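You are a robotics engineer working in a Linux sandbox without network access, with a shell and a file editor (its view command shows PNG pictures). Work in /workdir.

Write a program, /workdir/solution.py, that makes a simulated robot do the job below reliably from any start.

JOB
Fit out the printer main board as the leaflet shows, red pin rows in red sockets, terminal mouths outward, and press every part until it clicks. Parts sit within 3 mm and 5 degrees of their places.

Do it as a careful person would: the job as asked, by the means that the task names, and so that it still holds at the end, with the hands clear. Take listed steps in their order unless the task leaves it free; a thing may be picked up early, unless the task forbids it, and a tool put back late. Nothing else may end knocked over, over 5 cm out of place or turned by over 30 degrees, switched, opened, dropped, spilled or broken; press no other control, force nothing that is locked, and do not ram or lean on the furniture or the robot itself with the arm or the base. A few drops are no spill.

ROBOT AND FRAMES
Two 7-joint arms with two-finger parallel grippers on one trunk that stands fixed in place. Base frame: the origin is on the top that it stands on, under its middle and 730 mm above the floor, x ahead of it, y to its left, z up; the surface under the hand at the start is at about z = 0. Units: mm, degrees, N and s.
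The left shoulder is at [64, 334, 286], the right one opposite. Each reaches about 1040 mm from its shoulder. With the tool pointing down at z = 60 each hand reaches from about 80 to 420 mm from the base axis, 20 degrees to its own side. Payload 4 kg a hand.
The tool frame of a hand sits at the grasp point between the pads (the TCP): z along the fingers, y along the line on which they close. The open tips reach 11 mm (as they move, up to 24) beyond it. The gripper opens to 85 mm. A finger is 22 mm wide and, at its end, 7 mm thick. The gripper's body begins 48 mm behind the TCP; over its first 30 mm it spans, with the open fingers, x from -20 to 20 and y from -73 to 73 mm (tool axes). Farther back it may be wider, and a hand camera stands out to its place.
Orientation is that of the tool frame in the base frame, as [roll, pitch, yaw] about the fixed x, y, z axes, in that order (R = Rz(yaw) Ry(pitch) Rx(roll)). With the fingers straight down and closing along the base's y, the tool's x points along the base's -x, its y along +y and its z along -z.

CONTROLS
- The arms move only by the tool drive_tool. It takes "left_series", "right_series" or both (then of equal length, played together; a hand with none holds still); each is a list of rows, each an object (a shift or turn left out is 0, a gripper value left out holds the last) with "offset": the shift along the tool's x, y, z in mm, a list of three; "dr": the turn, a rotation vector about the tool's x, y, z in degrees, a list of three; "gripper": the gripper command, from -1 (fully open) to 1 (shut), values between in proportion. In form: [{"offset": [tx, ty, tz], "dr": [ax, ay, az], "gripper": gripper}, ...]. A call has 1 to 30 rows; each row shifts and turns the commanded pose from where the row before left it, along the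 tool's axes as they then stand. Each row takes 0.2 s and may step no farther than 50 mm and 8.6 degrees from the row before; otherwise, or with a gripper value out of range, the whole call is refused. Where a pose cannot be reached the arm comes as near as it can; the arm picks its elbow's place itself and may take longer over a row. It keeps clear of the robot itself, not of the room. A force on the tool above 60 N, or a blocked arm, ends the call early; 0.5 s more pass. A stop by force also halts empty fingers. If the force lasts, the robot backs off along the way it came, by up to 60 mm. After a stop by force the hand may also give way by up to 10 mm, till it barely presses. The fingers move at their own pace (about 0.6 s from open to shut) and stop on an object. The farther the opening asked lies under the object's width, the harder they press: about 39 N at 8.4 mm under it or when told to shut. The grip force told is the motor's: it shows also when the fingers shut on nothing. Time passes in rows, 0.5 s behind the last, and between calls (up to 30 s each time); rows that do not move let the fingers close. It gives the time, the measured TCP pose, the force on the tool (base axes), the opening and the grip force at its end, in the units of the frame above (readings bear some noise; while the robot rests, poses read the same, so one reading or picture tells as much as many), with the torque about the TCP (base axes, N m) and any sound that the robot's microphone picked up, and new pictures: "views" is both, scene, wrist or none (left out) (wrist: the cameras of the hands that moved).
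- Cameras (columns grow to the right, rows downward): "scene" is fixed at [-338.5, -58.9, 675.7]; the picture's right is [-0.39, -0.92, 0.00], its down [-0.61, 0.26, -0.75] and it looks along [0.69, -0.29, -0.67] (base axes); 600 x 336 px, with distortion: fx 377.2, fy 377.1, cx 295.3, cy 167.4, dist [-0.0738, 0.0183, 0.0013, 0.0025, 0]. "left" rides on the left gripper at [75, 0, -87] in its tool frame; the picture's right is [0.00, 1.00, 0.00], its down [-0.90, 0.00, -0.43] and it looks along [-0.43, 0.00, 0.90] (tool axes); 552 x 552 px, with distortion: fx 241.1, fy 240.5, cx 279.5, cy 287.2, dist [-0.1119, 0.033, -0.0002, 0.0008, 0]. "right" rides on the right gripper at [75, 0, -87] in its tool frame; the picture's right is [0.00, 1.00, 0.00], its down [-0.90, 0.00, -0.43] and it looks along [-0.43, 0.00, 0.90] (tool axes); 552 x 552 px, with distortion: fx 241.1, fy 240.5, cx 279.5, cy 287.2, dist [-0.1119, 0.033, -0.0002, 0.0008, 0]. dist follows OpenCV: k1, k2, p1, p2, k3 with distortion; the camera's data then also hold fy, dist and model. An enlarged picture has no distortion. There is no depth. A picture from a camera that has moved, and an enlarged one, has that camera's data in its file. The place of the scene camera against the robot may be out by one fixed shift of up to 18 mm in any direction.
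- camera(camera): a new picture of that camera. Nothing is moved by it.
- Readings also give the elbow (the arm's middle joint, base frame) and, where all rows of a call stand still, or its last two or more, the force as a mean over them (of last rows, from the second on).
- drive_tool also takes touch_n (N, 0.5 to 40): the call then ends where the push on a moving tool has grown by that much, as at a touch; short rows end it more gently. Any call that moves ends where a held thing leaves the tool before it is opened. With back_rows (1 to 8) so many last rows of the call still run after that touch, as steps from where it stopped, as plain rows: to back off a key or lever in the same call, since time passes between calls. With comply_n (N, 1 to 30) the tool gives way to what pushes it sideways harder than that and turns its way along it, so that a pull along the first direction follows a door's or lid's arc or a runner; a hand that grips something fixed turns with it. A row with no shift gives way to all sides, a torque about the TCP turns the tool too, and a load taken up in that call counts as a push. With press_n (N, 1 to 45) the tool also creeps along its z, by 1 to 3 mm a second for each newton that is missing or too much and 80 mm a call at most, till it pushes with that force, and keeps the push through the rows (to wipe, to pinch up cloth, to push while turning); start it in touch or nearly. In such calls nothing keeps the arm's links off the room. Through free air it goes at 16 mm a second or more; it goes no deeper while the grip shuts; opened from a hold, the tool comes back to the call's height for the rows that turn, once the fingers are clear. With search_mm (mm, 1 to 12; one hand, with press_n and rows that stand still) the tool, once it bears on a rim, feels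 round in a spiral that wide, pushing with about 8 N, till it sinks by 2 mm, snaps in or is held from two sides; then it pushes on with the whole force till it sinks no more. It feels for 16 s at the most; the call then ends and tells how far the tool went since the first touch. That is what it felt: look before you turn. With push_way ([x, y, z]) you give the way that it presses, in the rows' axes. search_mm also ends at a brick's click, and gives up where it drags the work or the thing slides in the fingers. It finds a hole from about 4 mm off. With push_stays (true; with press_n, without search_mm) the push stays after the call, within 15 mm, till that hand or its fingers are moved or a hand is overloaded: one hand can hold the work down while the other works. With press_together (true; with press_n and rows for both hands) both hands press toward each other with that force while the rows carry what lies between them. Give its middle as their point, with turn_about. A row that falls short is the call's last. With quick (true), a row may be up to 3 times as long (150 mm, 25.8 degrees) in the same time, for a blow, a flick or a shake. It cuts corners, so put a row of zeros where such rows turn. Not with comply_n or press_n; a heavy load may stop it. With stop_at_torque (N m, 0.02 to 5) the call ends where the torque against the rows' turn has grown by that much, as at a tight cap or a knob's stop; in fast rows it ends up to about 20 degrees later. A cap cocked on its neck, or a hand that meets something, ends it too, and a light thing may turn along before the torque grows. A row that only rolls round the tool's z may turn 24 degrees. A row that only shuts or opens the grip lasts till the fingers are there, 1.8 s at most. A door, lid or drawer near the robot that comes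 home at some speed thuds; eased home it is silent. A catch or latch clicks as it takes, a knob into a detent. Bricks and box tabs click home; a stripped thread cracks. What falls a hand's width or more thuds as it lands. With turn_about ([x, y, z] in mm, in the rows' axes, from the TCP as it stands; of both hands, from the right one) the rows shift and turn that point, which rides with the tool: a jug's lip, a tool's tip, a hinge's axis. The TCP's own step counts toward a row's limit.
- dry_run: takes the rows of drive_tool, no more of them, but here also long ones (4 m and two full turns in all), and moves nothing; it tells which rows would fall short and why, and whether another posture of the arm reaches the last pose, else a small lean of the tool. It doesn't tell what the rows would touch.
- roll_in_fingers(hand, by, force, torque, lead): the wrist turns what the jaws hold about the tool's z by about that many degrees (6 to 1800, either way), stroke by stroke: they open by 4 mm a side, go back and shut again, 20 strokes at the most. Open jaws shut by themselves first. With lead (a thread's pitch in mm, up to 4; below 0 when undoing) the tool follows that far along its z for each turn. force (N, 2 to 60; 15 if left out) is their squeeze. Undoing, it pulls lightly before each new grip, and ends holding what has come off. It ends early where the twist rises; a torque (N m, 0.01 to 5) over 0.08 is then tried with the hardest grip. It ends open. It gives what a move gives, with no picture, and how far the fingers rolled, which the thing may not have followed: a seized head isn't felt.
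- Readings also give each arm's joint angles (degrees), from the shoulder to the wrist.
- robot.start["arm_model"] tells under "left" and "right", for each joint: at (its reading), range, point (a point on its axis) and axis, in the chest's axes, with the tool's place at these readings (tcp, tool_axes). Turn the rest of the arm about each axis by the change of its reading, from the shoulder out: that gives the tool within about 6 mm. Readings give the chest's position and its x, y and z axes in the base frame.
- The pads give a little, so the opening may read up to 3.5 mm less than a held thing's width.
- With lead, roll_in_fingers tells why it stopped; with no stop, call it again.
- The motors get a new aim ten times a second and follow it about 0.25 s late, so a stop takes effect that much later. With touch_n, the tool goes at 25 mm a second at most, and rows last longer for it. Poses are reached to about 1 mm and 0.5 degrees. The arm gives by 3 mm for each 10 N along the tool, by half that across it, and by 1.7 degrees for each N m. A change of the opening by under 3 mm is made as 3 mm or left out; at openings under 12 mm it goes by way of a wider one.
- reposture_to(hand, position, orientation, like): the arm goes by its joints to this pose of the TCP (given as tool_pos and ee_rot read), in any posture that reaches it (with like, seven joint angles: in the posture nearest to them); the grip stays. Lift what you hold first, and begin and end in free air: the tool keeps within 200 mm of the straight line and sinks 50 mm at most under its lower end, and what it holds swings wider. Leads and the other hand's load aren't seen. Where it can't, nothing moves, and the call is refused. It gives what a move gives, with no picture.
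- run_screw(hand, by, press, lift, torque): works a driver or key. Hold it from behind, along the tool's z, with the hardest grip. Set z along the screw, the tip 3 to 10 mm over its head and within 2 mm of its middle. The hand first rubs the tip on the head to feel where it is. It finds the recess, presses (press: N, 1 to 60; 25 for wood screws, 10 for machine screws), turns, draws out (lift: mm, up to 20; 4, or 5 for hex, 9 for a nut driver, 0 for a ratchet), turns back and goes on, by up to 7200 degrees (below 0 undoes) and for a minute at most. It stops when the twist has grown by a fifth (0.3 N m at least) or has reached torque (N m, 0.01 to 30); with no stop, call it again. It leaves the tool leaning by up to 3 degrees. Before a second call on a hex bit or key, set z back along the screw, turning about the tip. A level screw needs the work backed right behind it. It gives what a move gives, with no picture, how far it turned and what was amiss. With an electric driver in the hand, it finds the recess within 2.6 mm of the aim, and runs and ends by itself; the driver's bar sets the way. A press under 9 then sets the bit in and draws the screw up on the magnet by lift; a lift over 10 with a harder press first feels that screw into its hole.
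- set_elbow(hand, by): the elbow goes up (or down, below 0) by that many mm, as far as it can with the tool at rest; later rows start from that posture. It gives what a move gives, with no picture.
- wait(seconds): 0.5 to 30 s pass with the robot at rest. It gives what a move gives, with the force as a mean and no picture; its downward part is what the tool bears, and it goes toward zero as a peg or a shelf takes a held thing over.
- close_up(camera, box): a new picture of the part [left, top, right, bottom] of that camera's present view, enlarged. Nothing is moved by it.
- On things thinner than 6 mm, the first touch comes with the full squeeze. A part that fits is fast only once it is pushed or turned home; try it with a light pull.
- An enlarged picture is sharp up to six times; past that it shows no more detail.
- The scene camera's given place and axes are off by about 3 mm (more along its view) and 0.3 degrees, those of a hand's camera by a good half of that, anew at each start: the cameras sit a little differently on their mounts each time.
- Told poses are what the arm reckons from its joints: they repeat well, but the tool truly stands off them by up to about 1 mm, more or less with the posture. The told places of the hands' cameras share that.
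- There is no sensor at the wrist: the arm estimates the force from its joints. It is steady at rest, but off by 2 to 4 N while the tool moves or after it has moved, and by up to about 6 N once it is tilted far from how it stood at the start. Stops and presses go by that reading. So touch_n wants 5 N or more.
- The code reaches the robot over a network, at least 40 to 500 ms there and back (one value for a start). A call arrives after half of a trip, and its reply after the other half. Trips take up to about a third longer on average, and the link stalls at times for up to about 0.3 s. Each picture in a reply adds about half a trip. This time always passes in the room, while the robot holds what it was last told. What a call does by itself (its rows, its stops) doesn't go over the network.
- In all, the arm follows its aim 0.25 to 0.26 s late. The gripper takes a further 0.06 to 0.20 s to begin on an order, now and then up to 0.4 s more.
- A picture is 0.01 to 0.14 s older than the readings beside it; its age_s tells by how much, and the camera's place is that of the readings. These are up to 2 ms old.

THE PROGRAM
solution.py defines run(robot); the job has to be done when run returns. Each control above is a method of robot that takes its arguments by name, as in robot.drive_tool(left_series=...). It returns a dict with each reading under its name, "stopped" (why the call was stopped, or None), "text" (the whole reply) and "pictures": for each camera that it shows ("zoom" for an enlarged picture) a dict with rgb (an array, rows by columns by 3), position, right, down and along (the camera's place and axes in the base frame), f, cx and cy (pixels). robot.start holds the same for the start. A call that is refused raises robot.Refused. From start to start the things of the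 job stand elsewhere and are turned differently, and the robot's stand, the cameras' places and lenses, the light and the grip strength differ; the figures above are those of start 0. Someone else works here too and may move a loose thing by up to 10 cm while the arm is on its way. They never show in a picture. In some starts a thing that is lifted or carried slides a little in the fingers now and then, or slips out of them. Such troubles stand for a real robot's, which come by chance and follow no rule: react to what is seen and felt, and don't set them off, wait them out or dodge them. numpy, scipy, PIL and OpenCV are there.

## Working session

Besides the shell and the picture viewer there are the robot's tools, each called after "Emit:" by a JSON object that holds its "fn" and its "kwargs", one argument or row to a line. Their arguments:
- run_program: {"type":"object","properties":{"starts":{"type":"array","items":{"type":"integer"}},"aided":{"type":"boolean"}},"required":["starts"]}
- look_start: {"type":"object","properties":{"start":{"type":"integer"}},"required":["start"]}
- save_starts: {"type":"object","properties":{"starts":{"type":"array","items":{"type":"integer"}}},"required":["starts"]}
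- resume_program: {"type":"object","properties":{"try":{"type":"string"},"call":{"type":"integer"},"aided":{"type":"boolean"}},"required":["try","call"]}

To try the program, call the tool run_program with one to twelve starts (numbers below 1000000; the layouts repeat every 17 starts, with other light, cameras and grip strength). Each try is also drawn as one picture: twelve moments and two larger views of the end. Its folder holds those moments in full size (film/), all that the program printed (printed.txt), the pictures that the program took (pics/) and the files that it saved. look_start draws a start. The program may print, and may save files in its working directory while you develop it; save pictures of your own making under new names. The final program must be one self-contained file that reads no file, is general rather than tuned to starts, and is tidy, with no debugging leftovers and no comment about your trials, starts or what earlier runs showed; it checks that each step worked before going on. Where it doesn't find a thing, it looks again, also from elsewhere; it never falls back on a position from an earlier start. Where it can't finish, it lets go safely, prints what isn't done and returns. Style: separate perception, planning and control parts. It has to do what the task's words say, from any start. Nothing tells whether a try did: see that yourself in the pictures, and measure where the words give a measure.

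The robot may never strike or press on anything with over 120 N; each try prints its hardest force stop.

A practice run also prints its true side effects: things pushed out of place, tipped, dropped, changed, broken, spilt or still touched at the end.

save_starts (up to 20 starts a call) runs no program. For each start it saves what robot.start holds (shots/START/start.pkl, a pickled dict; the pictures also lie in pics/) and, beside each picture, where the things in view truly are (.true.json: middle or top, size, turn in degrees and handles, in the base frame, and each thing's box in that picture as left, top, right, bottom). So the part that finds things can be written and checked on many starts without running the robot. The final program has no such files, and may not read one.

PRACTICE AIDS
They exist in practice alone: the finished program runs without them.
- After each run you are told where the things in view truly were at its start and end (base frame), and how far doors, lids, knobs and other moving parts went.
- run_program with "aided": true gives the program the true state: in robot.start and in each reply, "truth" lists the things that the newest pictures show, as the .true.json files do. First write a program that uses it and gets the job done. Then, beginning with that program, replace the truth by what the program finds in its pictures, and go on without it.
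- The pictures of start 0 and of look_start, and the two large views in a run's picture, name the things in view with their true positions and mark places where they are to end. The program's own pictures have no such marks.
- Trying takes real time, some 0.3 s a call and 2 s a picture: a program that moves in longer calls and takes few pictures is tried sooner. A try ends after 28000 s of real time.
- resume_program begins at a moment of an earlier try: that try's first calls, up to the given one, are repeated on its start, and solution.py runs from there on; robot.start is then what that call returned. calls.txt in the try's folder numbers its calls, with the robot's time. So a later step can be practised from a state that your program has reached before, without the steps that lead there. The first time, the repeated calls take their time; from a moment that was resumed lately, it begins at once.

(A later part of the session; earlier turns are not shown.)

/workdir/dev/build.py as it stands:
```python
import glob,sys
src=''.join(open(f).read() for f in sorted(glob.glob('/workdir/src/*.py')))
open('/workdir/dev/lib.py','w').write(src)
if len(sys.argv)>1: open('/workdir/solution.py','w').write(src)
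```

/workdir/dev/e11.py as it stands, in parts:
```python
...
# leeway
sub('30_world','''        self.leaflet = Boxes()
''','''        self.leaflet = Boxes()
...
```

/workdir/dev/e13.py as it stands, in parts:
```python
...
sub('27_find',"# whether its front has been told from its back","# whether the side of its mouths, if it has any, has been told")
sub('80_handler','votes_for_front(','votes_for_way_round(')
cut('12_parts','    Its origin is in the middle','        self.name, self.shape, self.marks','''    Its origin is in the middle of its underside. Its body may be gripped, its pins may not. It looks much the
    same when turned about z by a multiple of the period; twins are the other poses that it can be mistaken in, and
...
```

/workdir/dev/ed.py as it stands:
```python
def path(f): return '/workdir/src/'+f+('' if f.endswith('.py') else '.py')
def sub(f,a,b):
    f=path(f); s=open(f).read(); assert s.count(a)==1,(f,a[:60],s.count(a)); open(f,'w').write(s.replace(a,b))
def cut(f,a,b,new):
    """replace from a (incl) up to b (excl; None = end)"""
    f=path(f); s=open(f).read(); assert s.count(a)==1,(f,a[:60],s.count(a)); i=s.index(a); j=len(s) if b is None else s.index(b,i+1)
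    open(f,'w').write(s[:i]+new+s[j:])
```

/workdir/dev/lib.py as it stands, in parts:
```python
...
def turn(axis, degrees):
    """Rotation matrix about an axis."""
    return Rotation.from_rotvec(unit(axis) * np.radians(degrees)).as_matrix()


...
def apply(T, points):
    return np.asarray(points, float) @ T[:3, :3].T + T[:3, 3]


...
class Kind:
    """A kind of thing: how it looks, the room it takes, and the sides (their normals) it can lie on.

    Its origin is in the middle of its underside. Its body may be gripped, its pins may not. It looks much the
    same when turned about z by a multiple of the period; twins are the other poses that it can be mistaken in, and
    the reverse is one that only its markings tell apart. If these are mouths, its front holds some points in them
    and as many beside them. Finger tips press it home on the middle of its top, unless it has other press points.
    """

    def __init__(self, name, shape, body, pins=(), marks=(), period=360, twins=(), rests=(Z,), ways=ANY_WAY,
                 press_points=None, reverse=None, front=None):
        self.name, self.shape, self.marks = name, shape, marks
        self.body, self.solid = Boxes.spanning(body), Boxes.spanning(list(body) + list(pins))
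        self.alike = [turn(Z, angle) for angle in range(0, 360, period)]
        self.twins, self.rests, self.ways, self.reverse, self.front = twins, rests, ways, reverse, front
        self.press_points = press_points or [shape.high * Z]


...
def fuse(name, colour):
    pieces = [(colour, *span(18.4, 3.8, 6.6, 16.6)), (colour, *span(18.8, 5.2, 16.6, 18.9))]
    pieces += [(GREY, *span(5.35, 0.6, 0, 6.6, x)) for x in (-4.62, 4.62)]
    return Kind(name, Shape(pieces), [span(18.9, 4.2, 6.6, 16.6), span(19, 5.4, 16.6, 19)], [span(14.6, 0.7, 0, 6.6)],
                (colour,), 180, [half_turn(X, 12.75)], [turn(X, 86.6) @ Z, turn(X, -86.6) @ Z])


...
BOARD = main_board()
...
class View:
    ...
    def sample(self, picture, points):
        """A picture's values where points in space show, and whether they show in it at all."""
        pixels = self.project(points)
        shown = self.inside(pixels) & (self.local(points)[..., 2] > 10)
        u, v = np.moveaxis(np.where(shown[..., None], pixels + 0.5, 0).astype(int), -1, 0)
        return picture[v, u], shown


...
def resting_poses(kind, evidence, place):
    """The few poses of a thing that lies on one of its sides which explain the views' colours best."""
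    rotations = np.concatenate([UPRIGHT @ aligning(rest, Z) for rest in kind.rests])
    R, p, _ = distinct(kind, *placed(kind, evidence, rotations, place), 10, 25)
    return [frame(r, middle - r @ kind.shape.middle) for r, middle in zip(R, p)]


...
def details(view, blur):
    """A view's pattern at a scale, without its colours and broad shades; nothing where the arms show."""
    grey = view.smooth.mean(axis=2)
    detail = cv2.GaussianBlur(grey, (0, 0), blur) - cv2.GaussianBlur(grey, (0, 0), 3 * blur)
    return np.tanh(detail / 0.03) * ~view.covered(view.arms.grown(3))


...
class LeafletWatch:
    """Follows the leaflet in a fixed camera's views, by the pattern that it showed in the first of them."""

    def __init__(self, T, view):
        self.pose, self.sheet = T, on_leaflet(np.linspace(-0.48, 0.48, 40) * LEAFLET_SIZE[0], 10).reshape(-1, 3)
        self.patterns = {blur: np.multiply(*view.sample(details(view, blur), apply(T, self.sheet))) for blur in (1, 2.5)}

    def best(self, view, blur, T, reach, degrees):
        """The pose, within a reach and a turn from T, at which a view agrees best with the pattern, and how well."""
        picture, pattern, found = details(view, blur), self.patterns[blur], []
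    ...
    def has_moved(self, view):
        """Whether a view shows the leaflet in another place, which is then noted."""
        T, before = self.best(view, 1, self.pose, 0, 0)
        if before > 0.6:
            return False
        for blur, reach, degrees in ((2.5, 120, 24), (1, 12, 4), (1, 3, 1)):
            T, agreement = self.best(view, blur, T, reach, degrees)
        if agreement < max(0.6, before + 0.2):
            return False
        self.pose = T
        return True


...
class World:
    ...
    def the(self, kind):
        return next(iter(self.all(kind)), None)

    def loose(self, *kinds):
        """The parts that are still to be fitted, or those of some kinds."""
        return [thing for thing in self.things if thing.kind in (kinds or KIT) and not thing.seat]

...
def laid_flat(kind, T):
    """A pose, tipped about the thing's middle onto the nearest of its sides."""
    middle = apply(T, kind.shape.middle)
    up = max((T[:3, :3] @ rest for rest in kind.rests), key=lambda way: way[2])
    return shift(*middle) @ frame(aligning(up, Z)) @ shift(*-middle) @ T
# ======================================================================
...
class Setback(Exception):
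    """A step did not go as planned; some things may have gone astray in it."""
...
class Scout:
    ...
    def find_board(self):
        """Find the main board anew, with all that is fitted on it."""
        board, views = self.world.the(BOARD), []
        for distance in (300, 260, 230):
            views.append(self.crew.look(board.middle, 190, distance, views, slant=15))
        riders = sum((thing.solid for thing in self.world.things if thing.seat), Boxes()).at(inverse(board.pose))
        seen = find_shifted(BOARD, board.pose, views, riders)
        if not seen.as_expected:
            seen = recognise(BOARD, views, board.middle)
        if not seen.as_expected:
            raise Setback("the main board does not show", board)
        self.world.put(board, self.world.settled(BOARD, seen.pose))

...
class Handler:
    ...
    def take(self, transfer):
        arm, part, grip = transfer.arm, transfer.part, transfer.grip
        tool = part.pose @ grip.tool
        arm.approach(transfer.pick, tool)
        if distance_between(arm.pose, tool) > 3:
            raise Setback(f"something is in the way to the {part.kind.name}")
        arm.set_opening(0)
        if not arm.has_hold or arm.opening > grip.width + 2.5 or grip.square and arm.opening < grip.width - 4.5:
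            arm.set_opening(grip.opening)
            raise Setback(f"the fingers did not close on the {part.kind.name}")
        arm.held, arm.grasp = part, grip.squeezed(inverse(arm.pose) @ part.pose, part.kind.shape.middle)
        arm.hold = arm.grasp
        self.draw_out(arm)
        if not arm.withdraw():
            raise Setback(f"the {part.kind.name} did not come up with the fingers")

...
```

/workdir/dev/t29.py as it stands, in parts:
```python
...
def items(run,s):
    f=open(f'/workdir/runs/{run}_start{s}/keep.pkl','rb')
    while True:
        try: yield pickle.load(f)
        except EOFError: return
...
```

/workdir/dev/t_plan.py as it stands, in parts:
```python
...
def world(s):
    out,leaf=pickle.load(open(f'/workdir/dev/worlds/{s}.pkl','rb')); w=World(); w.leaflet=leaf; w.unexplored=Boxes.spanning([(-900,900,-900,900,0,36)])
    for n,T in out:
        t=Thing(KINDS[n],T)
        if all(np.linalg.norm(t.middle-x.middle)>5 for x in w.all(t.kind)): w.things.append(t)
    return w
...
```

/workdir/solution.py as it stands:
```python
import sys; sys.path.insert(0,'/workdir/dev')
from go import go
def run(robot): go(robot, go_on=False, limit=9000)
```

```bash
cd /workdir/dev; cat t77.py; export OMP_NUM_THREADS=1; grep -h "track" ../runs/02[345]_*/trace.txt | head -5; cat ../src/60_arm.py
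```

```text
import glob,re,numpy as np
rows=[]
for d in sorted(glob.glob('/workdir/runs/02[345]_start*')):
    for i,l in enumerate(open(d+'/trace.txt')):
        m=re.search(r'# track (.*?) m (\S+) s (\S+) .*?err \[(.*?)\] tilt (\d+)/(\d+)',l)
        if m and m[1] not in('main board','fan bridge'):
            e=np.linalg.norm([float(v) for v in m[4].split()]); rows.append((float(m[3]),float(m[2]),m[1],round(e,1),int(m[5]),int(m[6]),d[-11:],i+1))
rows.sort()
for r in rows:
    if r[0]<0.36 and r[0]>0.16: print(r,'BAD' if r[3]>5 or abs(r[4]-r[5])>20 else '')
print(len(rows))
  # track stepper driver m 0.88 s 0.88  step [-0.77, -0.64, -0.02] [0.0, -0.2, 0.0] err [-1.01  0.91 -0.02] tilt 0/0 pre [0.  0.8 0. ] tilt 0/0
  # track stepper driver m 0.91 s 0.79  step [-0.15, -0.05, 0.1] [0.0, 1.1, 0.1] err [-0.66  0.15  0.12] tilt 1/0 pre [-0.67  0.22  0.03] tilt 0/0
  # track main board m 0.88 s 0.53  step [-0.39, -0.72, -0.03] [-0.0, -0.1, -0.1] err [-0.79  0.02 -0.54] tilt 0/0 pre [ 0.03  0.21 -0.5 ] tilt 0/0
  # track main board m 0.91 s 0.59  step [0.43, -0.2, -0.04] [-0.0, 0.1, 0.1] err [-0.6   0.55 -0.57] tilt 0/0 pre [-0.79  1.02 -0.54] tilt 0/0
  # track stepper driver m 0.86 s 0.75  step [-0.23, 0.02, 0.16] [0.1, 1.0, 0.1] err [-0.53  0.52 -0.47] tilt 1/0 pre [-0.5   0.48 -0.63] tilt 0/0
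# ======================================================================
# Control: one arm
# ======================================================================

GUARD = 9.0             # newtons that end a move which should touch nothing
TOUCH = 6.0             # newtons that tell a touch


class Setback(Exception):
    """A step did not go as planned; some things may have gone astray in it."""

    def __init__(self, message, *astray):
        super().__init__(message)
        self.astray = astray


class Arm:
    """Moves one hand and keeps track of what it was told."""

    def __init__(self, link, name):
        self.link, self.name = link, name
        start = link.robot.start
        self.reach = Reach(Kinematics(start["arm_model"][name], np.array(start["chest position"])))
        self.lens = start["pictures"][name]
        self.mount_error = np.eye(4)
        self.offsets = [np.zeros(3)]            # of the tool as its pictures tell it, from the tool as it reads
        self.aim = self.pose
        self.stop = None                        # the stop at which the hand is down among things
        self.held = None                        # the part in the fingers
        self.grasp = self.hold = None           # its pose in the tool frame: as it was taken, and as it was last seen

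    def body(self):
        """The hand with what it holds, in the tool frame."""
        boxes = hand_boxes(self.opening)
        return boxes + self.held.kind.solid.at(self.hold) if self.held else boxes

    def read(self, key):
        return self.link.readings[f"{self.name}_{key}"]

    @property
    def pose(self):
        R = Rotation.from_euler("xyz", self.read("ee_rot"), degrees=True).as_matrix()
        return frame(R, self.read("tool_pos") + self.offset)

    @property
    def offset(self):
        return np.mean(self.offsets[-8:], axis=0)

    @property
    def posture(self):
        return np.radians(self.read("joint angles"))

    @property
    def opening(self):
        return float(self.read("finger_gap"))

    @property
    def has_hold(self):
        """Whether something keeps the fingers apart, once they have been shut."""
        return self.opening > 1.5

    @property
    def force(self):
        return np.array(self.read("contact_force"), float)

    def drive(self, rows, **options):
        return self.link.call("drive_tool", **{f"{self.name}_series": rows}, **options)["stopped"]

    def slide(self, T, step=20.0, **options):
        """Take the tool straight to a pose; gives the reason if it was stopped on the way."""
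        count = int(np.ceil(max(distance_between(self.aim, T) / step, angle_between(self.aim, T) / 6, 1)))
        poses = [blend(self.aim, T, i / count) for i in range(count + 1)]
        changes = [inverse(a) @ b for a, b in zip(poses, poses[1:])]
        rows = [{"offset": D[:3, 3].tolist(), "dr": Rotation.from_matrix(D[:3, :3]).as_rotvec(degrees=True).tolist()}
                for D in changes]
        for first in range(0, count, 30):
            stopped = self.drive(rows[first:first + 30], **options)
            if stopped:
                line = (T - self.aim)[:3, 3]
                on_line = blend(self.aim, T, np.clip((self.pose - self.aim)[:3, 3] @ line / max(line @ line, 1), 0, 1))
                self.aim = on_line if "touch_n" in options and distance_between(on_line, self.pose) < 3 else self.pose
                return stopped
        self.aim = T
        return None

    def approach(self, stop, tool, short=0.0):
        """From a stop's posture, go down to a tool pose near the stop's own, or short of it; tells whether all was free."""
        self.stop = stop
        heights = (stop.height, short) if short < stop.height else (short,)
        return not any(self.slide(moved(tool, height * stop.way), 4, touch_n=GUARD) for height in heights)

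    def withdraw(self):
        """If the hand is down at a stop, take it straight back up; tells whether it got there in one go."""
        stop, self.stop = self.stop, None
        if stop is None:
            return True
        above = moved(self.aim, max(stop.height + (stop.tool - self.aim)[:3, 3] @ stop.way, 0) * stop.way)
        if self.slide(above, 8):
            self.slide(above, 8)
            return False
        return True

    def push(self, way, limit, room):
        """Push along a way until something snaps in or slips, the force reaches a limit or the room is used up.

        The arm bends aside under load, which the aim makes up for. It eases off in the end.
        """
        start, calm, snaps, opening = self.pose, self.force, self.link.snaps, self.opening
        across = np.eye(3) - np.outer(way, way)
        for _ in range(20):
            force, gone = -self.force @ way, (self.pose - start)[:3, 3]
            slipped = np.linalg.norm(across @ gone) > 3 or abs(self.opening - opening) > 1.5
            if self.link.snaps > snaps or slipped or force > limit or gone @ way > room:
                break
            if self.slide(moved(self.aim, np.clip((limit + 3 - force) / 3, 1.5, 5) * way + 0.25 * across @ (self.force - calm)), 2):
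                break
        self.slide(frame(self.aim[:3, :3], self.pose[:3, 3]), 3)

    def swing(self, q, halvings=3):
        """Go to a posture by the joints; where the robot refuses that in one go, by halves."""
        T = self.reach.kin.forward(q)[2][0]
        orientation = Rotation.from_matrix(T[:3, :3]).as_euler("xyz", degrees=True)
        try:
            reply = self.link.call("reposture_to", hand=self.name, position=(T[:3, 3] - self.offset).tolist(),
                                   orientation=orientation.tolist(), like=np.degrees(q).tolist())
        except self.link.robot.Refused:
            reply = None
        if reply is None and halvings:
            for goal in ((self.posture + q) / 2, q):
                self.swing(goal, halvings - 1)
            return
        stopped = reply["stopped"] if reply else self.slide(T)
        self.aim = T
        if stopped or distance_between(self.pose, T) > 5:
            self.aim = self.pose
            raise Setback(f"a move of the {self.name} arm ended early: {(stopped or 'it fell short').split(';')[0]}")

    def set_opening(self, opening):
        self.drive([{"gripper": float(np.clip(1 - 2 * opening / FULL_OPENING, -1, 1))}])

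    def look(self, point, radius):
        """An enlarged picture of what lies within a radius of a point."""
        lens = self.lens
        p = apply(inverse(self.pose @ CAMERA_MOUNT @ self.mount_error), point)
        if p[2] < 20:
            raise Setback("the place is behind the camera")
        span = p[:2] / p[2] + np.array([[-1, -1], [1, 1], [-1, 1], [1, -1]]) * radius / p[2]
        r2 = np.minimum(np.sum(span ** 2, axis=1, keepdims=True), 2.5)
        pixels = span * (1 + lens["dist"][0] * r2 + lens["dist"][1] * r2 ** 2) * lens["f"] + (lens["cx"], lens["cy"])
        size = lens["rgb"].shape[0]
        half = np.clip(np.ptp(pixels, axis=0).max() / 2, size / 12, size / 2)
        middle = np.clip((pixels.min(axis=0) + pixels.max(axis=0)) / 2, half, size - half)
        box = np.round(np.concatenate([middle - half, middle + half])).astype(int).tolist()
        picture = self.link.call("close_up", camera=self.name, box=box)["pictures"]["zoom"]
        view = HandView(picture, self.mount_error, self.opening, self.name)
        before = self.offset
        self.offsets.append(view.tool[:3, 3] - self.read("tool_pos"))
        self.aim = moved(self.aim, self.offset - before)
        return view


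class Link:
    """The connection to the robot, with its newest readings and a count of the snaps that it has heard."""

    def __init__(self, robot):
        self.robot = robot
        self.readings = dict(robot.start)
        self.snaps = 0

    def call(self, control, **arguments):
        reply = getattr(self.robot, control)(**arguments)
        self.readings.update(reply)
        heard = " ".join(line for line in reply["text"].splitlines() if line.startswith("heard"))
        self.snaps += heard.count("snap") + heard.count("click")
        return reply
```

```bash
cd /workdir/dev; python3 t77.py; grep -h "track fan bridge" ../runs/02[345]_*/trace.txt | awk '{print $8}' | sort -n | head -20 | tr '\n' ' '
```

```text
(0.18, 0.53, 'red fuse', np.float64(7.6), 87, 180, '025_start55', 935) BAD
(0.19, 0.5, 'red fuse', np.float64(7.7), 87, 180, '023_start21', 752) BAD
(0.19, 0.56, 'green terminal', np.float64(1.6), 2, 1, '025_start58', 1279) 
(0.19, 0.69, 'yellow fuse', np.float64(7.5), 87, 180, '025_start54', 1177) BAD
(0.21, 0.65, 'red fuse', np.float64(7.6), 88, 180, '023_start21', 759) BAD
(0.21, 0.71, 'yellow fuse', np.float64(7.5), 84, 180, '025_start54', 1169) BAD
(0.22, 0.4, 'yellow fuse', np.float64(7.4), 86, 180, '025_start54', 1260) BAD
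(0.23, 0.84, 'orange terminal', np.float64(1.6), 8, 7, '024_start50', 1045) 
(0.23, 0.84, 'orange terminal', np.float64(2.2), 8, 7, '024_start50', 1068) 
(0.26, 0.43, 'yellow fuse', np.float64(7.5), 87, 180, '025_start54', 1235) BAD
(0.3, 0.25, 'yellow fuse', np.float64(1.9), 0, 1, '025_start60', 806) 
(0.3, 0.75, 'stepper driver', np.float64(2.9), 9, 25, '023_start28', 362) 
(0.31, 0.64, 'radio module', np.float64(4.7), 2, 4, '023_start30', 792) 
(0.32, 0.25, 'red fuse', np.float64(2.5), 1, 1, '025_start66', 956) 
(0.32, 0.66, 'stepper driver', np.float64(1.1), 5, 7, '023_start22', 408) 
(0.33, 0.55, 'yellow fuse', np.float64(7.5), 86, 180, '025_start54', 1243) BAD
(0.33, 0.6, 'red fuse', np.float64(7.5), 87, 180, '025_start55', 923) BAD
(0.34, 0.17, 'stepper driver', np.float64(1.9), 113, 114, '025_start58', 487) 
2617
0.53 0.55 0.62 0.64 0.65 0.67 0.67 0.70 0.70 0.71 0.71 0.71 0.71 0.72 0.72 0.74 0.74 0.74 0.74 0.75 
```

```bash
cd /workdir/dev; rm -rf src_bak11; cp -r ../src src_bak11; cat > e14.py <<'EOF'
from ed import *
sub('12_parts','''    """A kind of thing: how it looks, the room it takes, and the sides (their normals) it can lie on.
''','''    """A kind of thing: how it looks, the room it takes, the sides (their normals) it can lie on, and unsteady ones.
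''')
sub('12_parts','''                 press_points=None, reverse=None, front=None):''','''                 press_points=None, reverse=None, front=None, unsteady=()):''')
sub('12_parts','''        self.twins, self.rests, self.ways, self.reverse, self.front = twins, rests, ways, reverse, front
''','''        self.twins, self.reverse, self.front = twins, reverse, front
        self.rests, self.unsteady, self.ways = rests, unsteady, ways
''')
sub('12_parts','''[turn(X, 86.6) @ Z, turn(X, -86.6) @ Z])''','''[turn(X, 86.6) @ Z, turn(X, -86.6) @ Z], unsteady=[-Z])''')
sub('25_fit','''for rest in kind.rests])''','''for rest in (*kind.rests, *kind.unsteady)])''')
sub('30_world','''    up = max((T[:3, :3] @ rest for rest in kind.rests), key=lambda way: way[2])
''','''    sides = [*kind.rests, *(side for side in kind.unsteady if T[2, :3] @ side > 0.95)]
    up = max((T[:3, :3] @ side for side in sides), key=lambda way: way[2])
''')
sub('80_handler','''        if not seen.as_expected:
            raise Setback(f"the {thing.kind.name} is not where it was", thing)''','''        if not seen.as_expected or seen.support < 0.35 and thing in self.world.loose():
            raise Setback(f"the {thing.kind.name} is not where it was", thing)''')
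sub('80_handler','''f"something is in the way to the {part.kind.name}")''','''f"something is in the way to the {part.kind.name}", self.world.the(BOARD))''')
sub('27_find','''    """Follows the leaflet in a fixed camera's views, by the pattern that it showed in the first of them."""''','''    """Follows the leaflet in a fixed camera's views, by the pattern that it has shown in them."""''')
sub('27_find','''        self.patterns = {blur: np.multiply(*view.sample(details(view, blur), apply(T, self.sheet))) for blur in (1, 2.5)}
''','''        self.patterns = {blur: np.zeros(len(self.sheet)) for blur in (1, 2.5)}
        self.learn(view)

    def learn(self, view):
        """Fill in the pattern where the arms have hidden it so far."""
        for blur, pattern in self.patterns.items():
            seen = np.multiply(*view.sample(details(view, blur), apply(self.pose, self.sheet)))
            np.copyto(pattern, seen, where=pattern == 0)
''')
sub('27_find','''        if before > 0.6:
            return False''','''        if before > 0.6 or np.mean(self.patterns[1] != 0) < 0.25:
            self.learn(view)
            return False''')
EOF
python3 e14.py; cd ..; python3 dev/build.py; cd dev; python3 -c "import lib"; grep -h "leaflet\|LEAFLET" ../runs/025_*/trace.txt | awk '{print $2,$3,$4,$5,$6}' | sort | uniq -c | sort -k3 | awk '{print $3}' | cut -c1-3 | uniq -c
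```

```text
      4 0.0
      1 0.1
      4 0.2
      7 0.3
      8 0.4
      4 0.5
      9 0.6
     12 0.7
     15 0.8
     63 0.9
      2 1.0
```

Emit:
{"fn": "run_program", "kwargs": {
  "starts": [75,83,77,71,72,81,84,79,69,73,80,78],
  "aided": true
}}

```text
start 75: the program ran to its end; ended at 1681 s after 763 calls; force stops 0; side effects: none; picture: runs/026_start75/film.png
truly, at the start (base frame, mm): printer main board middle [272.0, -236.0, 39.0], turned -45.0 degrees; stepper driver middle [148.0, -138.0, 19.0], turned 54.0 degrees; stepper driver middle [93.0, -251.0, 9.0], turned -32.0 degrees; stepper driver middle [131.0, 21.0, 11.0], turned -96.0 degrees; stepper driver middle [179.0, -56.0, 19.0], turned -156.0 degrees; radio module middle [241.0, -94.0, 19.0], turned -147.0 degrees; board fuse middle [341.0, -185.0, 14.0], turned -78.0 degrees; board fuse middle [375.0, -346.0, 14.0], turned 115.0 degrees; terminal block middle [165.0, -365.0, 7.0], turned -85.0 degrees; terminal block middle [206.0, -412.0, 7.0], turned 28.0 degrees; fan bridge middle [90.0, -168.0, 26.0], turned -45.0 degrees; driver fan middle [244.0, -354.0, 19.0], turned -25.0 degrees; main board leaflet middle [435.0, -53.0, 133.0], turned -38.0 degrees
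truly, at the end (base frame, mm): printer main board middle [274.0, -238.0, 39.0], turned -45.0 degrees; stepper driver middle [257.0, -187.0, 36.0], turned -45.0 degrees; stepper driver middle [274.0, -204.0, 36.0], turned -45.0 degrees; stepper driver middle [308.0, -239.0, 36.0], turned -45.0 degrees; stepper driver middle [291.0, -222.0, 36.0], turned -45.0 degrees; stepper driver middle [325.0, -256.0, 36.0], turned -45.0 degrees; radio module middle [222.0, -223.0, 31.0], turned -45.0 degrees; board fuse middle [257.0, -248.0, 33.0], turned -45.0 degrees; board fuse middle [276.0, -268.0, 33.0], turned -45.0 degrees; terminal block middle [251.0, -272.0, 34.0], turned -45.0 degrees; terminal block middle [286.0, -299.0, 34.0], turned -45.0 degrees; fan bridge middle [291.0, -222.0, 61.0], turned 135.0 degrees; driver fan middle [291.0, -222.0, 68.0], turned -45.0 degrees; main board leaflet middle [435.0, -53.0, 133.0], turned -38.0 degrees
Setback: the fingers did not close on the radio module.
Setback: the fingers did not close on the red fuse.
Setback: the fingers did not close on the yellow fuse.
Setback: the fingers did not close on the yellow fuse.
All parts are fitted.
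layout None calls 759 t 1681 cpu 220 real 6320

start 83: the program ran to its end; ended at 1903 s after 787 calls; force stops 0; side effects: none; picture: runs/026_start83/film.png
truly, at the start (base frame, mm): printer main board middle [263.0, -249.0, 39.0], turned -45.0 degrees; stepper driver middle [111.0, -40.0, 19.0], turned -4.0 degrees; stepper driver middle [159.0, 20.0, 7.0], turned 13.0 degrees; stepper driver middle [275.0, -112.0, 11.0], turned 44.0 degrees; stepper driver middle [174.0, -104.0, 19.0], turned 37.0 degrees; stepper driver middle [86.0, -87.0, 19.0], turned -55.0 degrees; radio module middle [173.0, -41.0, 19.0], turned 116.0 degrees; board fuse middle [401.0, -226.0, 2.0], turned 20.0 degrees; board fuse middle [366.0, -372.0, 14.0], turned 20.0 degrees; terminal block middle [341.0, -200.0, 19.0], turned 104.0 degrees; terminal block middle [218.0, -434.0, 7.0], turned -83.0 degrees; fan bridge middle [81.0, -180.0, 26.0], turned -45.0 degrees; driver fan middle [280.0, -482.0, 7.0], turned 18.0 degrees; main board leaflet middle [510.0, -177.0, 133.0], turned -46.0 degrees
truly, at the end (base frame, mm): printer main board middle [264.0, -250.0, 39.0], turned -46.0 degrees; stepper driver middle [248.0, -199.0, 36.0], turned -46.0 degrees; stepper driver middle [281.0, -233.0, 36.0], turned -46.0 degrees; stepper driver middle [298.0, -250.0, 36.0], turned -46.0 degrees; stepper driver middle [315.0, -268.0, 36.0], turned -46.0 degrees; stepper driver middle [265.0, -216.0, 36.0], turned -46.0 degrees; radio module middle [213.0, -235.0, 31.0], turned -45.0 degrees; board fuse middle [247.0, -260.0, 33.0], turned 134.0 degrees; board fuse middle [266.0, -279.0, 33.0], turned -46.0 degrees; terminal block middle [241.0, -284.0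, 34.0], turned -46.0 degrees; terminal block middle [276.0, -311.0, 34.0], turned -46.0 degrees; fan bridge middle [281.0, -233.0, 61.0], turned -46.0 degrees; driver fan middle [281.0, -233.0, 68.0], turned 44.0 degrees
Setback: the red fuse did not come along with the finger tips.
Setback: the red fuse did not come along with the finger tips.
Setback: the orange terminal is not where it was.
Setback: a move of the right arm ended early: stopped (right hand): the held thing left the tool.
All parts are fitted.
layout None calls 781 t 1902 cpu 254 real 6993

start 77: the program ran to its end; ended at 1239 s after 636 calls; force stops 0; side effects: none; picture: runs/026_start77/film.png
truly, at the start (base frame, mm): printer main board middle [263.0, -249.0, 39.0], turned -45.0 degrees; stepper driver middle [133.0, -66.0, 19.0], turned 25.0 degrees; stepper driver middle [155.0, -43.0, 19.0], turned 134.0 degrees; stepper driver middle [288.0, -139.0, 19.0], turned -94.0 degrees; stepper driver middle [96.0, -113.0, 19.0], turned 154.0 degrees; stepper driver middle [171.0, 24.0, 7.0], turned 8.0 degrees; radio module middle [163.0, -156.0, 19.0], turned -45.0 degrees; board fuse middle [255.0, -401.0, 14.0], turned -11.0 degrees; board fuse middle [161.0, -356.0, 2.0], turned -98.0 degrees; terminal block middle [448.0, -307.0, 19.0], turned 171.0 degrees; terminal block middle [201.0, -337.0, 19.0], turned -176.0 degrees; fan bridge middle [81.0, -180.0, 26.0], turned -45.0 degrees; driver fan middle [339.0, -368.0, 19.0], turned -131.0 degrees; main board leaflet middle [390.0, -11.0, 133.0], turned -39.0 degrees
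truly, at the end (base frame, mm): printer main board middle [264.0, -251.0, 39.0], turned -44.0 degrees; stepper driver middle [281.0, -234.0, 36.0], turned -44.0 degrees; stepper driver middle [298.0, -251.0, 36.0], turned -44.0 degrees; stepper driver middle [246.0, -201.0, 36.0], turned -44.0 degrees; stepper driver middle [264.0, -218.0, 36.0], turned -44.0 degrees; stepper driver middle [315.0, -268.0, 36.0], turned -44.0 degrees; radio module middle [212.0, -238.0, 31.0], turned -44.0 degrees; board fuse middle [247.0, -262.0, 33.0], turned -44.0 degrees; board fuse middle [267.0, -281.0, 33.0], turned -44.0 degrees; terminal block middle [242.0, -286.0, 34.0], turned -44.0 degrees; terminal block middle [278.0, -312.0, 34.0], turned -44.0 degrees; fan bridge middle [281.0, -234.0, 61.0], turned -44.0 degrees; driver fan middle [281.0, -234.0, 68.0], turned 46.0 degrees; main board leaflet middle [392.0, -11.0, 133.0], turned -39.0 degrees
All parts are fitted.
layout None calls 626 t 1239 cpu 140 real 5501

start 71: the program ran to its end; ended at 1410 s after 666 calls; force stops 0; side effects: none; picture: runs/026_start71/film.png
truly, at the start (base frame, mm): printer main board middle [263.0, -249.0, 39.0], turned -45.0 degrees; stepper driver middle [105.0, -8.0, 11.0], turned -99.0 degrees; stepper driver middle [226.0, -107.0, 19.0], turned 160.0 degrees; stepper driver middle [201.0, -36.0, 12.0], turned 55.0 degrees; stepper driver middle [127.0, -89.0, 19.0], turned 147.0 degrees; stepper driver middle [173.0, 8.0, 9.0], turned 20.0 degrees; radio module middle [162.0, -148.0, 19.0], turned -83.0 degrees; board fuse middle [321.0, -186.0, 14.0], turned -50.0 degrees; board fuse middle [232.0, -326.0, 14.0], turned -131.0 degrees; terminal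 block middle [326.0, -411.0, 19.0], turned 127.0 degrees; terminal block middle [157.0, -374.0, 7.0], turned 90.0 degrees; fan bridge middle [81.0, -180.0, 26.0], turned -45.0 degrees; driver fan middle [232.0, -447.0, 7.0], turned -70.0 degrees; main board leaflet middle [467.0, -137.0, 133.0], turned -42.0 degrees
truly, at the end (base frame, mm): printer main board middle [265.0, -251.0, 39.0], turned -45.0 degrees; stepper driver middle [316.0, -268.0, 36.0], turned -45.0 degrees; stepper driver middle [282.0, -234.0, 36.0], turned -45.0 degrees; stepper driver middle [248.0, -200.0, 36.0], turned -45.0 degrees; stepper driver middle [265.0, -217.0, 36.0], turned -45.0 degrees; stepper driver middle [299.0, -251.0, 36.0], turned -45.0 degrees; radio module middle [213.0, -236.0, 31.0], turned -45.0 degrees; board fuse middle [248.0, -261.0, 33.0], turned -45.0 degrees; board fuse middle [267.0, -280.0, 33.0], turned -45.0 degrees; terminal block middle [242.0, -285.0, 34.0], turned -45.0 degrees; terminal block middle [277.0, -312.0, 34.0], turned -45.0 degrees; fan bridge middle [282.0, -234.0, 61.0], turned 135.0 degrees; driver fan middle [282.0, -234.0, 68.0], turned 45.0 degrees
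All parts are fitted.
layout None calls 659 t 1410 cpu 203 real 5848

start 72: the program ran to its end; ended at 1776 s after 768 calls; force stops 0; side effects: none; picture: runs/026_start72/film.png
truly, at the start (base frame, mm): printer main board middle [256.0, -239.0, 39.0], turned -46.0 degrees; stepper driver middle [110.0, -28.0, 19.0], turned -165.0 degrees; stepper driver middle [167.0, -50.0, 19.0], turned 5.0 degrees; stepper driver middle [159.0, 48.0, 7.0], turned 102.0 degrees; radio module middle [106.0, -96.0, 19.0], turned -117.0 degrees; board fuse middle [406.0, -305.0, 14.0], turned -63.0 degrees; board fuse middle [339.0, -319.0, 14.0], turned 60.0 degrees; terminal block middle [250.0, -350.0, 19.0], turned -146.0 degrees; terminal block middle [371.0, -248.0, 19.0], turned -117.0 degrees; fan bridge middle [75.0, -168.0, 26.0], turned -46.0 degrees; driver fan middle [260.0, -435.0, 15.0], turned -32.0 degrees; main board leaflet middle [437.0, -77.0, 133.0], turned -43.0 degrees
truly, at the end (base frame, mm): printer main board middle [257.0, -241.0, 39.0], turned -46.0 degrees; stepper driver middle [258.0, -207.0, 36.0], turned -46.0 degrees; stepper driver middle [242.0, -190.0, 36.0], turned -46.0 degrees; stepper driver middle [308.0, -259.0, 36.0], turned -46.0 degrees; stepper driver middle [291.0, -242.0, 36.0], turned -46.0 degrees; stepper driver middle [275.0, -225.0, 36.0], turned -46.0 degrees; radio module middle [206.0, -225.0, 31.0], turned -46.0 degrees; board fuse middle [241.0, -251.0, 33.0], turned 134.0 degrees; board fuse middle [259.0, -270.0, 33.0], turned -46.0 degrees; terminal block middle [234.0, -275.0, 34.0], turned -47.0 degrees; terminal block middle [269.0, -302.0, 34.0], turned -46.0 degrees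; fan bridge middle [275.0, -225.0, 61.0], turned 134.0 degrees; driver fan middle [275.0, -225.0, 68.0], turned -46.0 degrees; main board leaflet middle [437.0, -77.0, 133.0], turned -43.0 degrees
Setback: a move of the left arm ended early: stopped (left hand): the held thing left the tool.
Setback: the stepper driver is not where it was.
Setback: the stepper driver does not show in the fingers as it was taken.
Setback: the red fuse is not where it was.
All parts are fitted.
layout None calls 762 t 1776 cpu 239 real 6669

start 81: the program ran to its end; ended at 1966 s after 849 calls; force stops 0; side effects: none; picture: runs/026_start81/film.png
truly, at the start (base frame, mm): printer main board middle [234.0, -451.0, 33.0], turned -41.0 degrees; stepper driver middle [165.0, 12.0, 11.0], turned 44.0 degrees; stepper driver middle [303.0, -151.0, 19.0], turned 64.0 degrees; stepper driver middle [178.0, -263.0, 19.0], turned -67.0 degrees; radio module middle [215.0, -92.0, 19.0], turned -78.0 degrees; board fuse middle [250.0, -308.0, 14.0], turned -102.0 degrees; board fuse middle [320.0, -243.0, 14.0], turned -39.0 degrees; terminal block middle [368.0, -256.0, 19.0], turned 2.0 degrees; terminal block middle [165.0, -344.0, 7.0], turned -177.0 degrees; fan bridge middle [85.0, -176.0, 26.0], turned -45.0 degrees; driver fan middle [293.0, -370.0, 19.0], turned -145.0 degrees; main board leaflet middle [422.0, -82.0, 133.0], turned -46.0 degrees
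truly, at the end (base frame, mm): printer main board middle [226.0, -457.0, 27.0], turned -46.0 degrees; stepper driver middle [210.0, -406.0, 24.0], turned -46.0 degrees; stepper driver middle [243.0, -440.0, 24.0], turned -47.0 degrees; stepper driver middle [226.0, -423.0, 24.0], turned -46.0 degrees; radio module middle [174.0, -441.0, 19.0], turned -46.0 degrees; board fuse middle [209.0, -467.0, 21.0], turned -46.0 degrees; board fuse middle [227.0, -486.0, 22.0], turned -46.0 degrees; terminal block middle [202.0, -491.0, 22.0], turned -47.0 degrees; terminal block middle [237.0, -518.0, 22.0], turned -47.0 degrees; fan bridge middle [243.0, -440.0, 49.0], turned -46.0 degrees; driver fan middle [243.0, -440.0, 56.0], turned 134.0 degrees; main board leaflet middle [422.0, -82.0, 133.0], turned -46.0 degrees
Setback: something is in the way to the stepper driver.
Setback: the stepper driver is not where it was.
All parts are fitted.
layout None calls 841 t 1966 cpu 301 real 7001

start 84: the program ran to its end; ended at 1587 s after 738 calls; force stops 0; side effects: none; picture: runs/026_start84/film.png
truly, at the start (base frame, mm): printer main board middle [203.0, -421.0, 33.0], turned 134.0 degrees; stepper driver middle [178.0, -31.0, 19.0], turned -152.0 degrees; stepper driver middle [105.0, -57.0, 19.0], turned -8.0 degrees; stepper driver middle [142.0, -74.0, 19.0], turned -147.0 degrees; stepper driver middle [252.0, -126.0, 19.0], turned -34.0 degrees; stepper driver middle [139.0, 45.0, 9.0], turned 112.0 degrees; radio module middle [207.0, -177.0, 19.0], turned -122.0 degrees; board fuse middle [372.0, -324.0, 14.0], turned -54.0 degrees; board fuse middle [334.0, -239.0, 14.0], turned 125.0 degrees; terminal block middle [228.0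, -281.0, 19.0], turned 39.0 degrees; terminal block middle [469.0, -299.0, 12.0], turned 32.0 degrees; fan bridge middle [81.0, -180.0, 26.0], turned -45.0 degrees; driver fan middle [302.0, -366.0, 19.0], turned -107.0 degrees; main board leaflet middle [443.0, -95.0, 133.0], turned -45.0 degrees; small work board middle [248.0, -247.0, 11.0], turned -45.0 degrees
truly, at the end (base frame, mm): printer main board middle [204.0, -424.0, 33.0], turned 135.0 degrees; stepper driver middle [188.0, -440.0, 27.0], turned 134.0 degrees; stepper driver middle [222.0, -474.0, 27.0], turned 135.0 degrees; stepper driver middle [171.0, -423.0, 27.0], turned 135.0 degrees; stepper driver middle [205.0, -457.0, 27.0], turned 136.0 degrees; stepper driver middle [154.0, -406.0, 27.0], turned 135.0 degrees; radio module middle [256.0, -438.0, 29.0], turned 135.0 degrees; board fuse middle [222.0, -414.0, 30.0], turned -45.0 degrees; board fuse middle [203.0, -395.0, 30.0], turned -45.0 degrees; terminal block middle [227.0, -390.0, 33.0], turned 135.0 degrees; terminal block middle [192.0, -363.0, 32.0], turned 135.0 degrees; fan bridge middle [186.0, -443.0, 52.0], turned -45.0 degrees; driver fan middle [185.0, -443.0, 60.0], turned -135.0 degrees; main board leaflet middle [443.0, -95.0, 133.0], turned -45.0 degrees
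Setback: a move of the left arm ended early: stopped (left hand): the held thing left the tool.
Setback: a move of the left arm ended early: stopped (left hand): the held thing left the tool.
All parts are fitted.
layout None calls 730 t 1587 cpu 221 real 6414

start 79: the program ran to its end; ended at 1599 s after 772 calls; force stops 0; side effects: none; picture: runs/026_start79/film.png
truly, at the start (base frame, mm): printer main board middle [279.0, -194.0, 39.0], turned 133.0 degrees; stepper driver middle [144.0, 36.0, 9.0], turned 67.0 degrees; stepper driver middle [137.0, -27.0, 19.0], turned -58.0 degrees; stepper driver middle [184.0, -115.0, 19.0], turned 0.0 degrees; stepper driver middle [124.0, -134.0, 19.0], turned -46.0 degrees; stepper driver middle [175.0, -44.0, 19.0], turned -124.0 degrees; radio module middle [165.0, -279.0, 19.0], turned 30.0 degrees; board fuse middle [204.0, -256.0, 14.0], turned 31.0 degrees; board fuse middle [207.0, -382.0, 2.0], turned -158.0 degrees; terminal block middle [226.0, -337.0, 19.0], turned -75.0 degrees; terminal block middle [332.0, -293.0, 19.0], turned 30.0 degrees; fan bridge middle [81.0, -180.0, 26.0], turned -45.0 degrees; driver fan middle [233.0, -439.0, 7.0], turned -176.0 degrees; main board leaflet middle [457.0, -101.0, 133.0], turned -45.0 degrees; small work board middle [248.0, -247.0, 11.0], turned -45.0 degrees
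truly, at the end (base frame, mm): printer main board middle [280.0, -198.0, 39.0], turned 133.0 degrees; stepper driver middle [263.0, -215.0, 36.0], turned 133.0 degrees; stepper driver middle [230.0, -179.0, 36.0], turned 133.0 degrees; stepper driver middle [246.0, -197.0, 36.0], turned 133.0 degrees; stepper driver middle [295.0, -250.0, 36.0], turned 133.0 degrees; stepper driver middle [279.0, -232.0, 36.0], turned 133.0 degrees; radio module middle [331.0, -215.0, 31.0], turned 133.0 degrees; board fuse middle [298.0, -189.0, 33.0], turned 133.0 degrees; board fuse middle [280.0, -170.0, 33.0], turned 133.0 degrees; terminal block middle [304.0, -165.0, 34.0], turned 133.0 degrees; terminal block middle [270.0, -137.0, 34.0], turned 133.0 degrees; fan bridge middle [263.0, -215.0, 61.0], turned 133.0 degrees; driver fan middle [263.0, -215.0, 68.0], turned 133.0 degrees; main board leaflet middle [457.0, -101.0, 133.0], turned -45.0 degrees
Setback: a move of the left arm ended early: stopped (left hand): the held thing left the tool.
Setback: the stepper driver is not where it was.
Setback: a move of the left arm ended early: stopped (left hand): the held thing left the tool.
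All parts are fitted.
layout None calls 766 t 1599 cpu 210 real 6177

start 69: the program ran to its end; ended at 1487 s after 658 calls; force stops 0; side effects: none; picture: runs/026_start69/film.png
truly, at the start (base frame, mm): printer main board middle [263.0, -249.0, 39.0], turned -45.0 degrees; stepper driver middle [160.0, -296.0, 19.0], turned -112.0 degrees; stepper driver middle [183.0, -9.0, 11.0], turned 34.0 degrees; stepper driver middle [288.0, -144.0, 19.0], turned 103.0 degrees; stepper driver middle [234.0, -96.0, 19.0], turned -78.0 degrees; radio module middle [216.0, -134.0, 19.0], turned -135.0 degrees; board fuse middle [445.0, -254.0, 2.0], turned -31.0 degrees; board fuse middle [393.0, -329.0, 14.0], turned -134.0 degrees; terminal block middle [209.0, -350.0, 19.0], turned -18.0 degrees; terminal block middle [352.0, -223.0, 19.0], turned -87.0 degrees; fan bridge middle [81.0, -180.0, 26.0], turned -45.0 degrees; driver fan middle [277.0, -406.0, 19.0], turned -94.0 degrees; main board leaflet middle [420.0, -48.0, 133.0], turned -50.0 degrees; small work board middle [247.0, -247.0, 11.0], turned -45.0 degrees
truly, at the end (base frame, mm): printer main board middle [265.0, -250.0, 39.0], turned -45.0 degrees; stepper driver middle [299.0, -250.0, 36.0], turned -45.0 degrees; stepper driver middle [282.0, -233.0, 36.0], turned -45.0 degrees; stepper driver middle [316.0, -267.0, 36.0], turned -45.0 degrees; stepper driver middle [265.0, -216.0, 36.0], turned -45.0 degrees; stepper driver middle [248.0, -199.0, 36.0], turned -45.0 degrees; radio module middle [213.0, -236.0, 31.0], turned -45.0 degrees; board fuse middle [248.0, -260.0, 33.0], turned -45.0 degrees; board fuse middle [267.0, -279.0, 33.0], turned -45.0 degrees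; terminal block middle [242.0, -284.0, 34.0], turned -45.0 degrees; terminal block middle [278.0, -311.0, 34.0], turned -45.0 degrees; fan bridge middle [282.0, -233.0, 61.0], turned 135.0 degrees; driver fan middle [282.0, -233.0, 68.0], turned -45.0 degrees; main board leaflet middle [420.0, -48.0, 133.0], turned -50.0 degrees
All parts are fitted.
layout None calls 653 t 1487 cpu 195 real 5881

start 73: the program ran to its end; ended at 1492 s after 687 calls; force stops 0; side effects: none; picture: runs/026_start73/film.png
truly, at the start (base frame, mm): printer main board middle [263.0, -249.0, 39.0], turned -45.0 degrees; stepper driver middle [252.0, -122.0, 19.0], turned -102.0 degrees; stepper driver middle [83.0, -265.0, 9.0], turned 127.0 degrees; stepper driver middle [83.0, -106.0, 19.0], turned 54.0 degrees; stepper driver middle [204.0, -82.0, 19.0], turned -23.0 degrees; radio module middle [180.0, -29.0, 12.0], turned 43.0 degrees; board fuse middle [270.0, -469.0, 2.0], turned -20.0 degrees; board fuse middle [321.0, -404.0, 14.0], turned 86.0 degrees; terminal block middle [428.0, -276.0, 19.0], turned -154.0 degrees; terminal block middle [384.0, -243.0, 19.0], turned -161.0 degrees; fan bridge middle [81.0, -180.0, 26.0], turned -45.0 degrees; driver fan middle [170.0, -369.0, 7.0], turned -87.0 degrees; main board leaflet middle [430.0, -72.0, 133.0], turned -42.0 degrees; small work board middle [248.0, -247.0, 11.0], turned -45.0 degrees
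truly, at the end (base frame, mm): printer main board middle [264.0, -252.0, 39.0], turned -46.0 degrees; stepper driver middle [265.0, -218.0, 36.0], turned -45.0 degrees; stepper driver middle [315.0, -270.0, 36.0], turned -46.0 degrees; stepper driver middle [298.0, -253.0, 36.0], turned -46.0 degrees; stepper driver middle [281.0, -235.0, 36.0], turned -46.0 degrees; stepper driver middle [248.0, -201.0, 36.0], turned -46.0 degrees; radio module middle [212.0, -237.0, 32.0], turned -45.0 degrees; board fuse middle [247.0, -262.0, 33.0], turned -46.0 degrees; board fuse middle [266.0, -281.0, 33.0], turned -46.0 degrees; terminal block middle [241.0, -286.0, 34.0], turned -45.0 degrees; terminal block middle [276.0, -313.0, 34.0], turned -46.0 degrees; fan bridge middle [281.0, -235.0, 61.0], turned -46.0 degrees; driver fan middle [281.0, -235.0, 68.0], turned -136.0 degrees; main board leaflet middle [430.0, -72.0, 133.0], turned -42.0 degrees
Setback: a move of the left arm ended early: stopped (left hand): the held thing left the tool.
All parts are fitted.
layout None calls 682 t 1492 cpu 234 real 5764

start 80: the program ran to its end; ended at 1355 s after 598 calls; force stops 0; side effects: none; picture: runs/026_start80/film.png
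truly, at the start (base frame, mm): printer main board middle [263.0, -249.0, 39.0], turned -45.0 degrees; stepper driver middle [136.0, -166.0, 19.0], turned -34.0 degrees; stepper driver middle [148.0, -2.0, 19.0], turned -148.0 degrees; stepper driver middle [243.0, -52.0, 9.0], turned 27.0 degrees; stepper driver middle [33.0, -206.0, 11.0], turned -136.0 degrees; stepper driver middle [131.0, -117.0, 23.0], turned -45.0 degrees; radio module middle [172.0, -71.0, 19.0], turned -168.0 degrees; board fuse middle [267.0, -464.0, 2.0], turned 97.0 degrees; board fuse middle [274.0, -385.0, 14.0], turned 95.0 degrees; terminal block middle [403.0, -271.0, 19.0], turned -60.0 degrees; terminal block middle [171.0, -302.0, 19.0], turned -91.0 degrees; fan bridge middle [81.0, -180.0, 26.0], turned -45.0 degrees; driver fan middle [177.0, -390.0, 7.0], turned 29.0 degrees; main board leaflet middle [464.0, -85.0, 133.0], turned -42.0 degrees; small work board middle [248.0, -247.0, 11.0], turned -45.0 degrees
truly, at the end (base frame, mm): printer main board middle [264.0, -251.0, 39.0], turned -45.0 degrees; stepper driver middle [315.0, -268.0, 36.0], turned -45.0 degrees; stepper driver middle [281.0, -234.0, 36.0], turned -45.0 degrees; stepper driver middle [264.0, -217.0, 36.0], turned -45.0 degrees; stepper driver middle [298.0, -251.0, 36.0], turned -45.0 degrees; stepper driver middle [248.0, -200.0, 36.0], turned -45.0 degrees; radio module middle [213.0, -236.0, 31.0], turned -45.0 degrees; board fuse middle [248.0, -261.0, 33.0], turned -45.0 degrees; board fuse middle [266.0, -280.0, 34.0], turned -45.0 degrees; terminal block middle [242.0, -284.0, 34.0], turned -45.0 degrees; terminal block middle [277.0, -311.0, 34.0], turned -45.0 degrees; fan bridge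 middle [281.0, -234.0, 61.0], turned 135.0 degrees; driver fan middle [281.0, -234.0, 68.0], turned 45.0 degrees; main board leaflet middle [464.0, -85.0, 133.0], turned -42.0 degrees
All parts are fitted.
layout None calls 595 t 1354 cpu 182 real 5643

start 78: the program ran to its end; ended at 1778 s after 766 calls; force stops 0; side effects: none; picture: runs/026_start78/film.png
truly, at the start (base frame, mm): printer main board middle [263.0, -249.0, 39.0], turned -45.0 degrees; stepper driver middle [149.0, -166.0, 19.0], turned 72.0 degrees; stepper driver middle [164.0, -274.0, 19.0], turned 14.0 degrees; stepper driver middle [250.0, -69.0, 7.0], turned -90.0 degrees; stepper driver middle [262.0, -123.0, 19.0], turned -98.0 degrees; stepper driver middle [222.0, -31.0, 7.0], turned 0.0 degrees; radio module middle [121.0, 7.0, 12.0], turned -44.0 degrees; board fuse middle [309.0, -185.0, 14.0], turned 106.0 degrees; board fuse middle [388.0, -328.0, 14.0], turned -21.0 degrees; terminal block middle [323.0, -410.0, 19.0], turned -15.0 degrees; terminal block middle [335.0, -160.0, 7.0], turned 138.0 degrees; fan bridge middle [81.0, -180.0, 26.0], turned -45.0 degrees; driver fan middle [252.0, -395.0, 19.0], turned 118.0 degrees; main board leaflet middle [425.0, -51.0, 133.0], turned -42.0 degrees; small work board middle [248.0, -247.0, 11.0], turned -45.0 degrees
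truly, at the end (base frame, mm): printer main board middle [265.0, -253.0, 39.0], turned -45.0 degrees; stepper driver middle [248.0, -202.0, 36.0], turned -45.0 degrees; stepper driver middle [265.0, -219.0, 36.0], turned -45.0 degrees; stepper driver middle [316.0, -270.0, 36.0], turned -45.0 degrees; stepper driver middle [282.0, -236.0, 36.0], turned -45.0 degrees; stepper driver middle [299.0, -253.0, 36.0], turned -45.0 degrees; radio module middle [213.0, -238.0, 31.0], turned -45.0 degrees; board fuse middle [248.0, -263.0, 33.0], turned -45.0 degrees; board fuse middle [267.0, -282.0, 33.0], turned -45.0 degrees; terminal block middle [242.0, -287.0, 34.0], turned -45.0 degrees; terminal block middle [277.0, -314.0, 34.0], turned -45.0 degrees; fan bridge middle [282.0, -236.0, 61.0], turned 135.0 degrees; driver fan middle [282.0, -236.0, 68.0], turned -135.0 degrees; main board leaflet middle [425.0, -51.0, 133.0], turned -42.0 degrees
Setback: a move of the left arm ended early: stopped (left hand): the held thing left the tool.
Setback: a move of the left arm ended early: stopped (left hand): the held thing left the tool.
Setback: a move of the left arm ended early: stopped (left hand): the held thing left the tool.
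Setback: a move of the left arm ended early: stopped (left hand): the held thing left the tool.
All parts are fitted.
layout None calls 765 t 1778 cpu 224 real 6707
```

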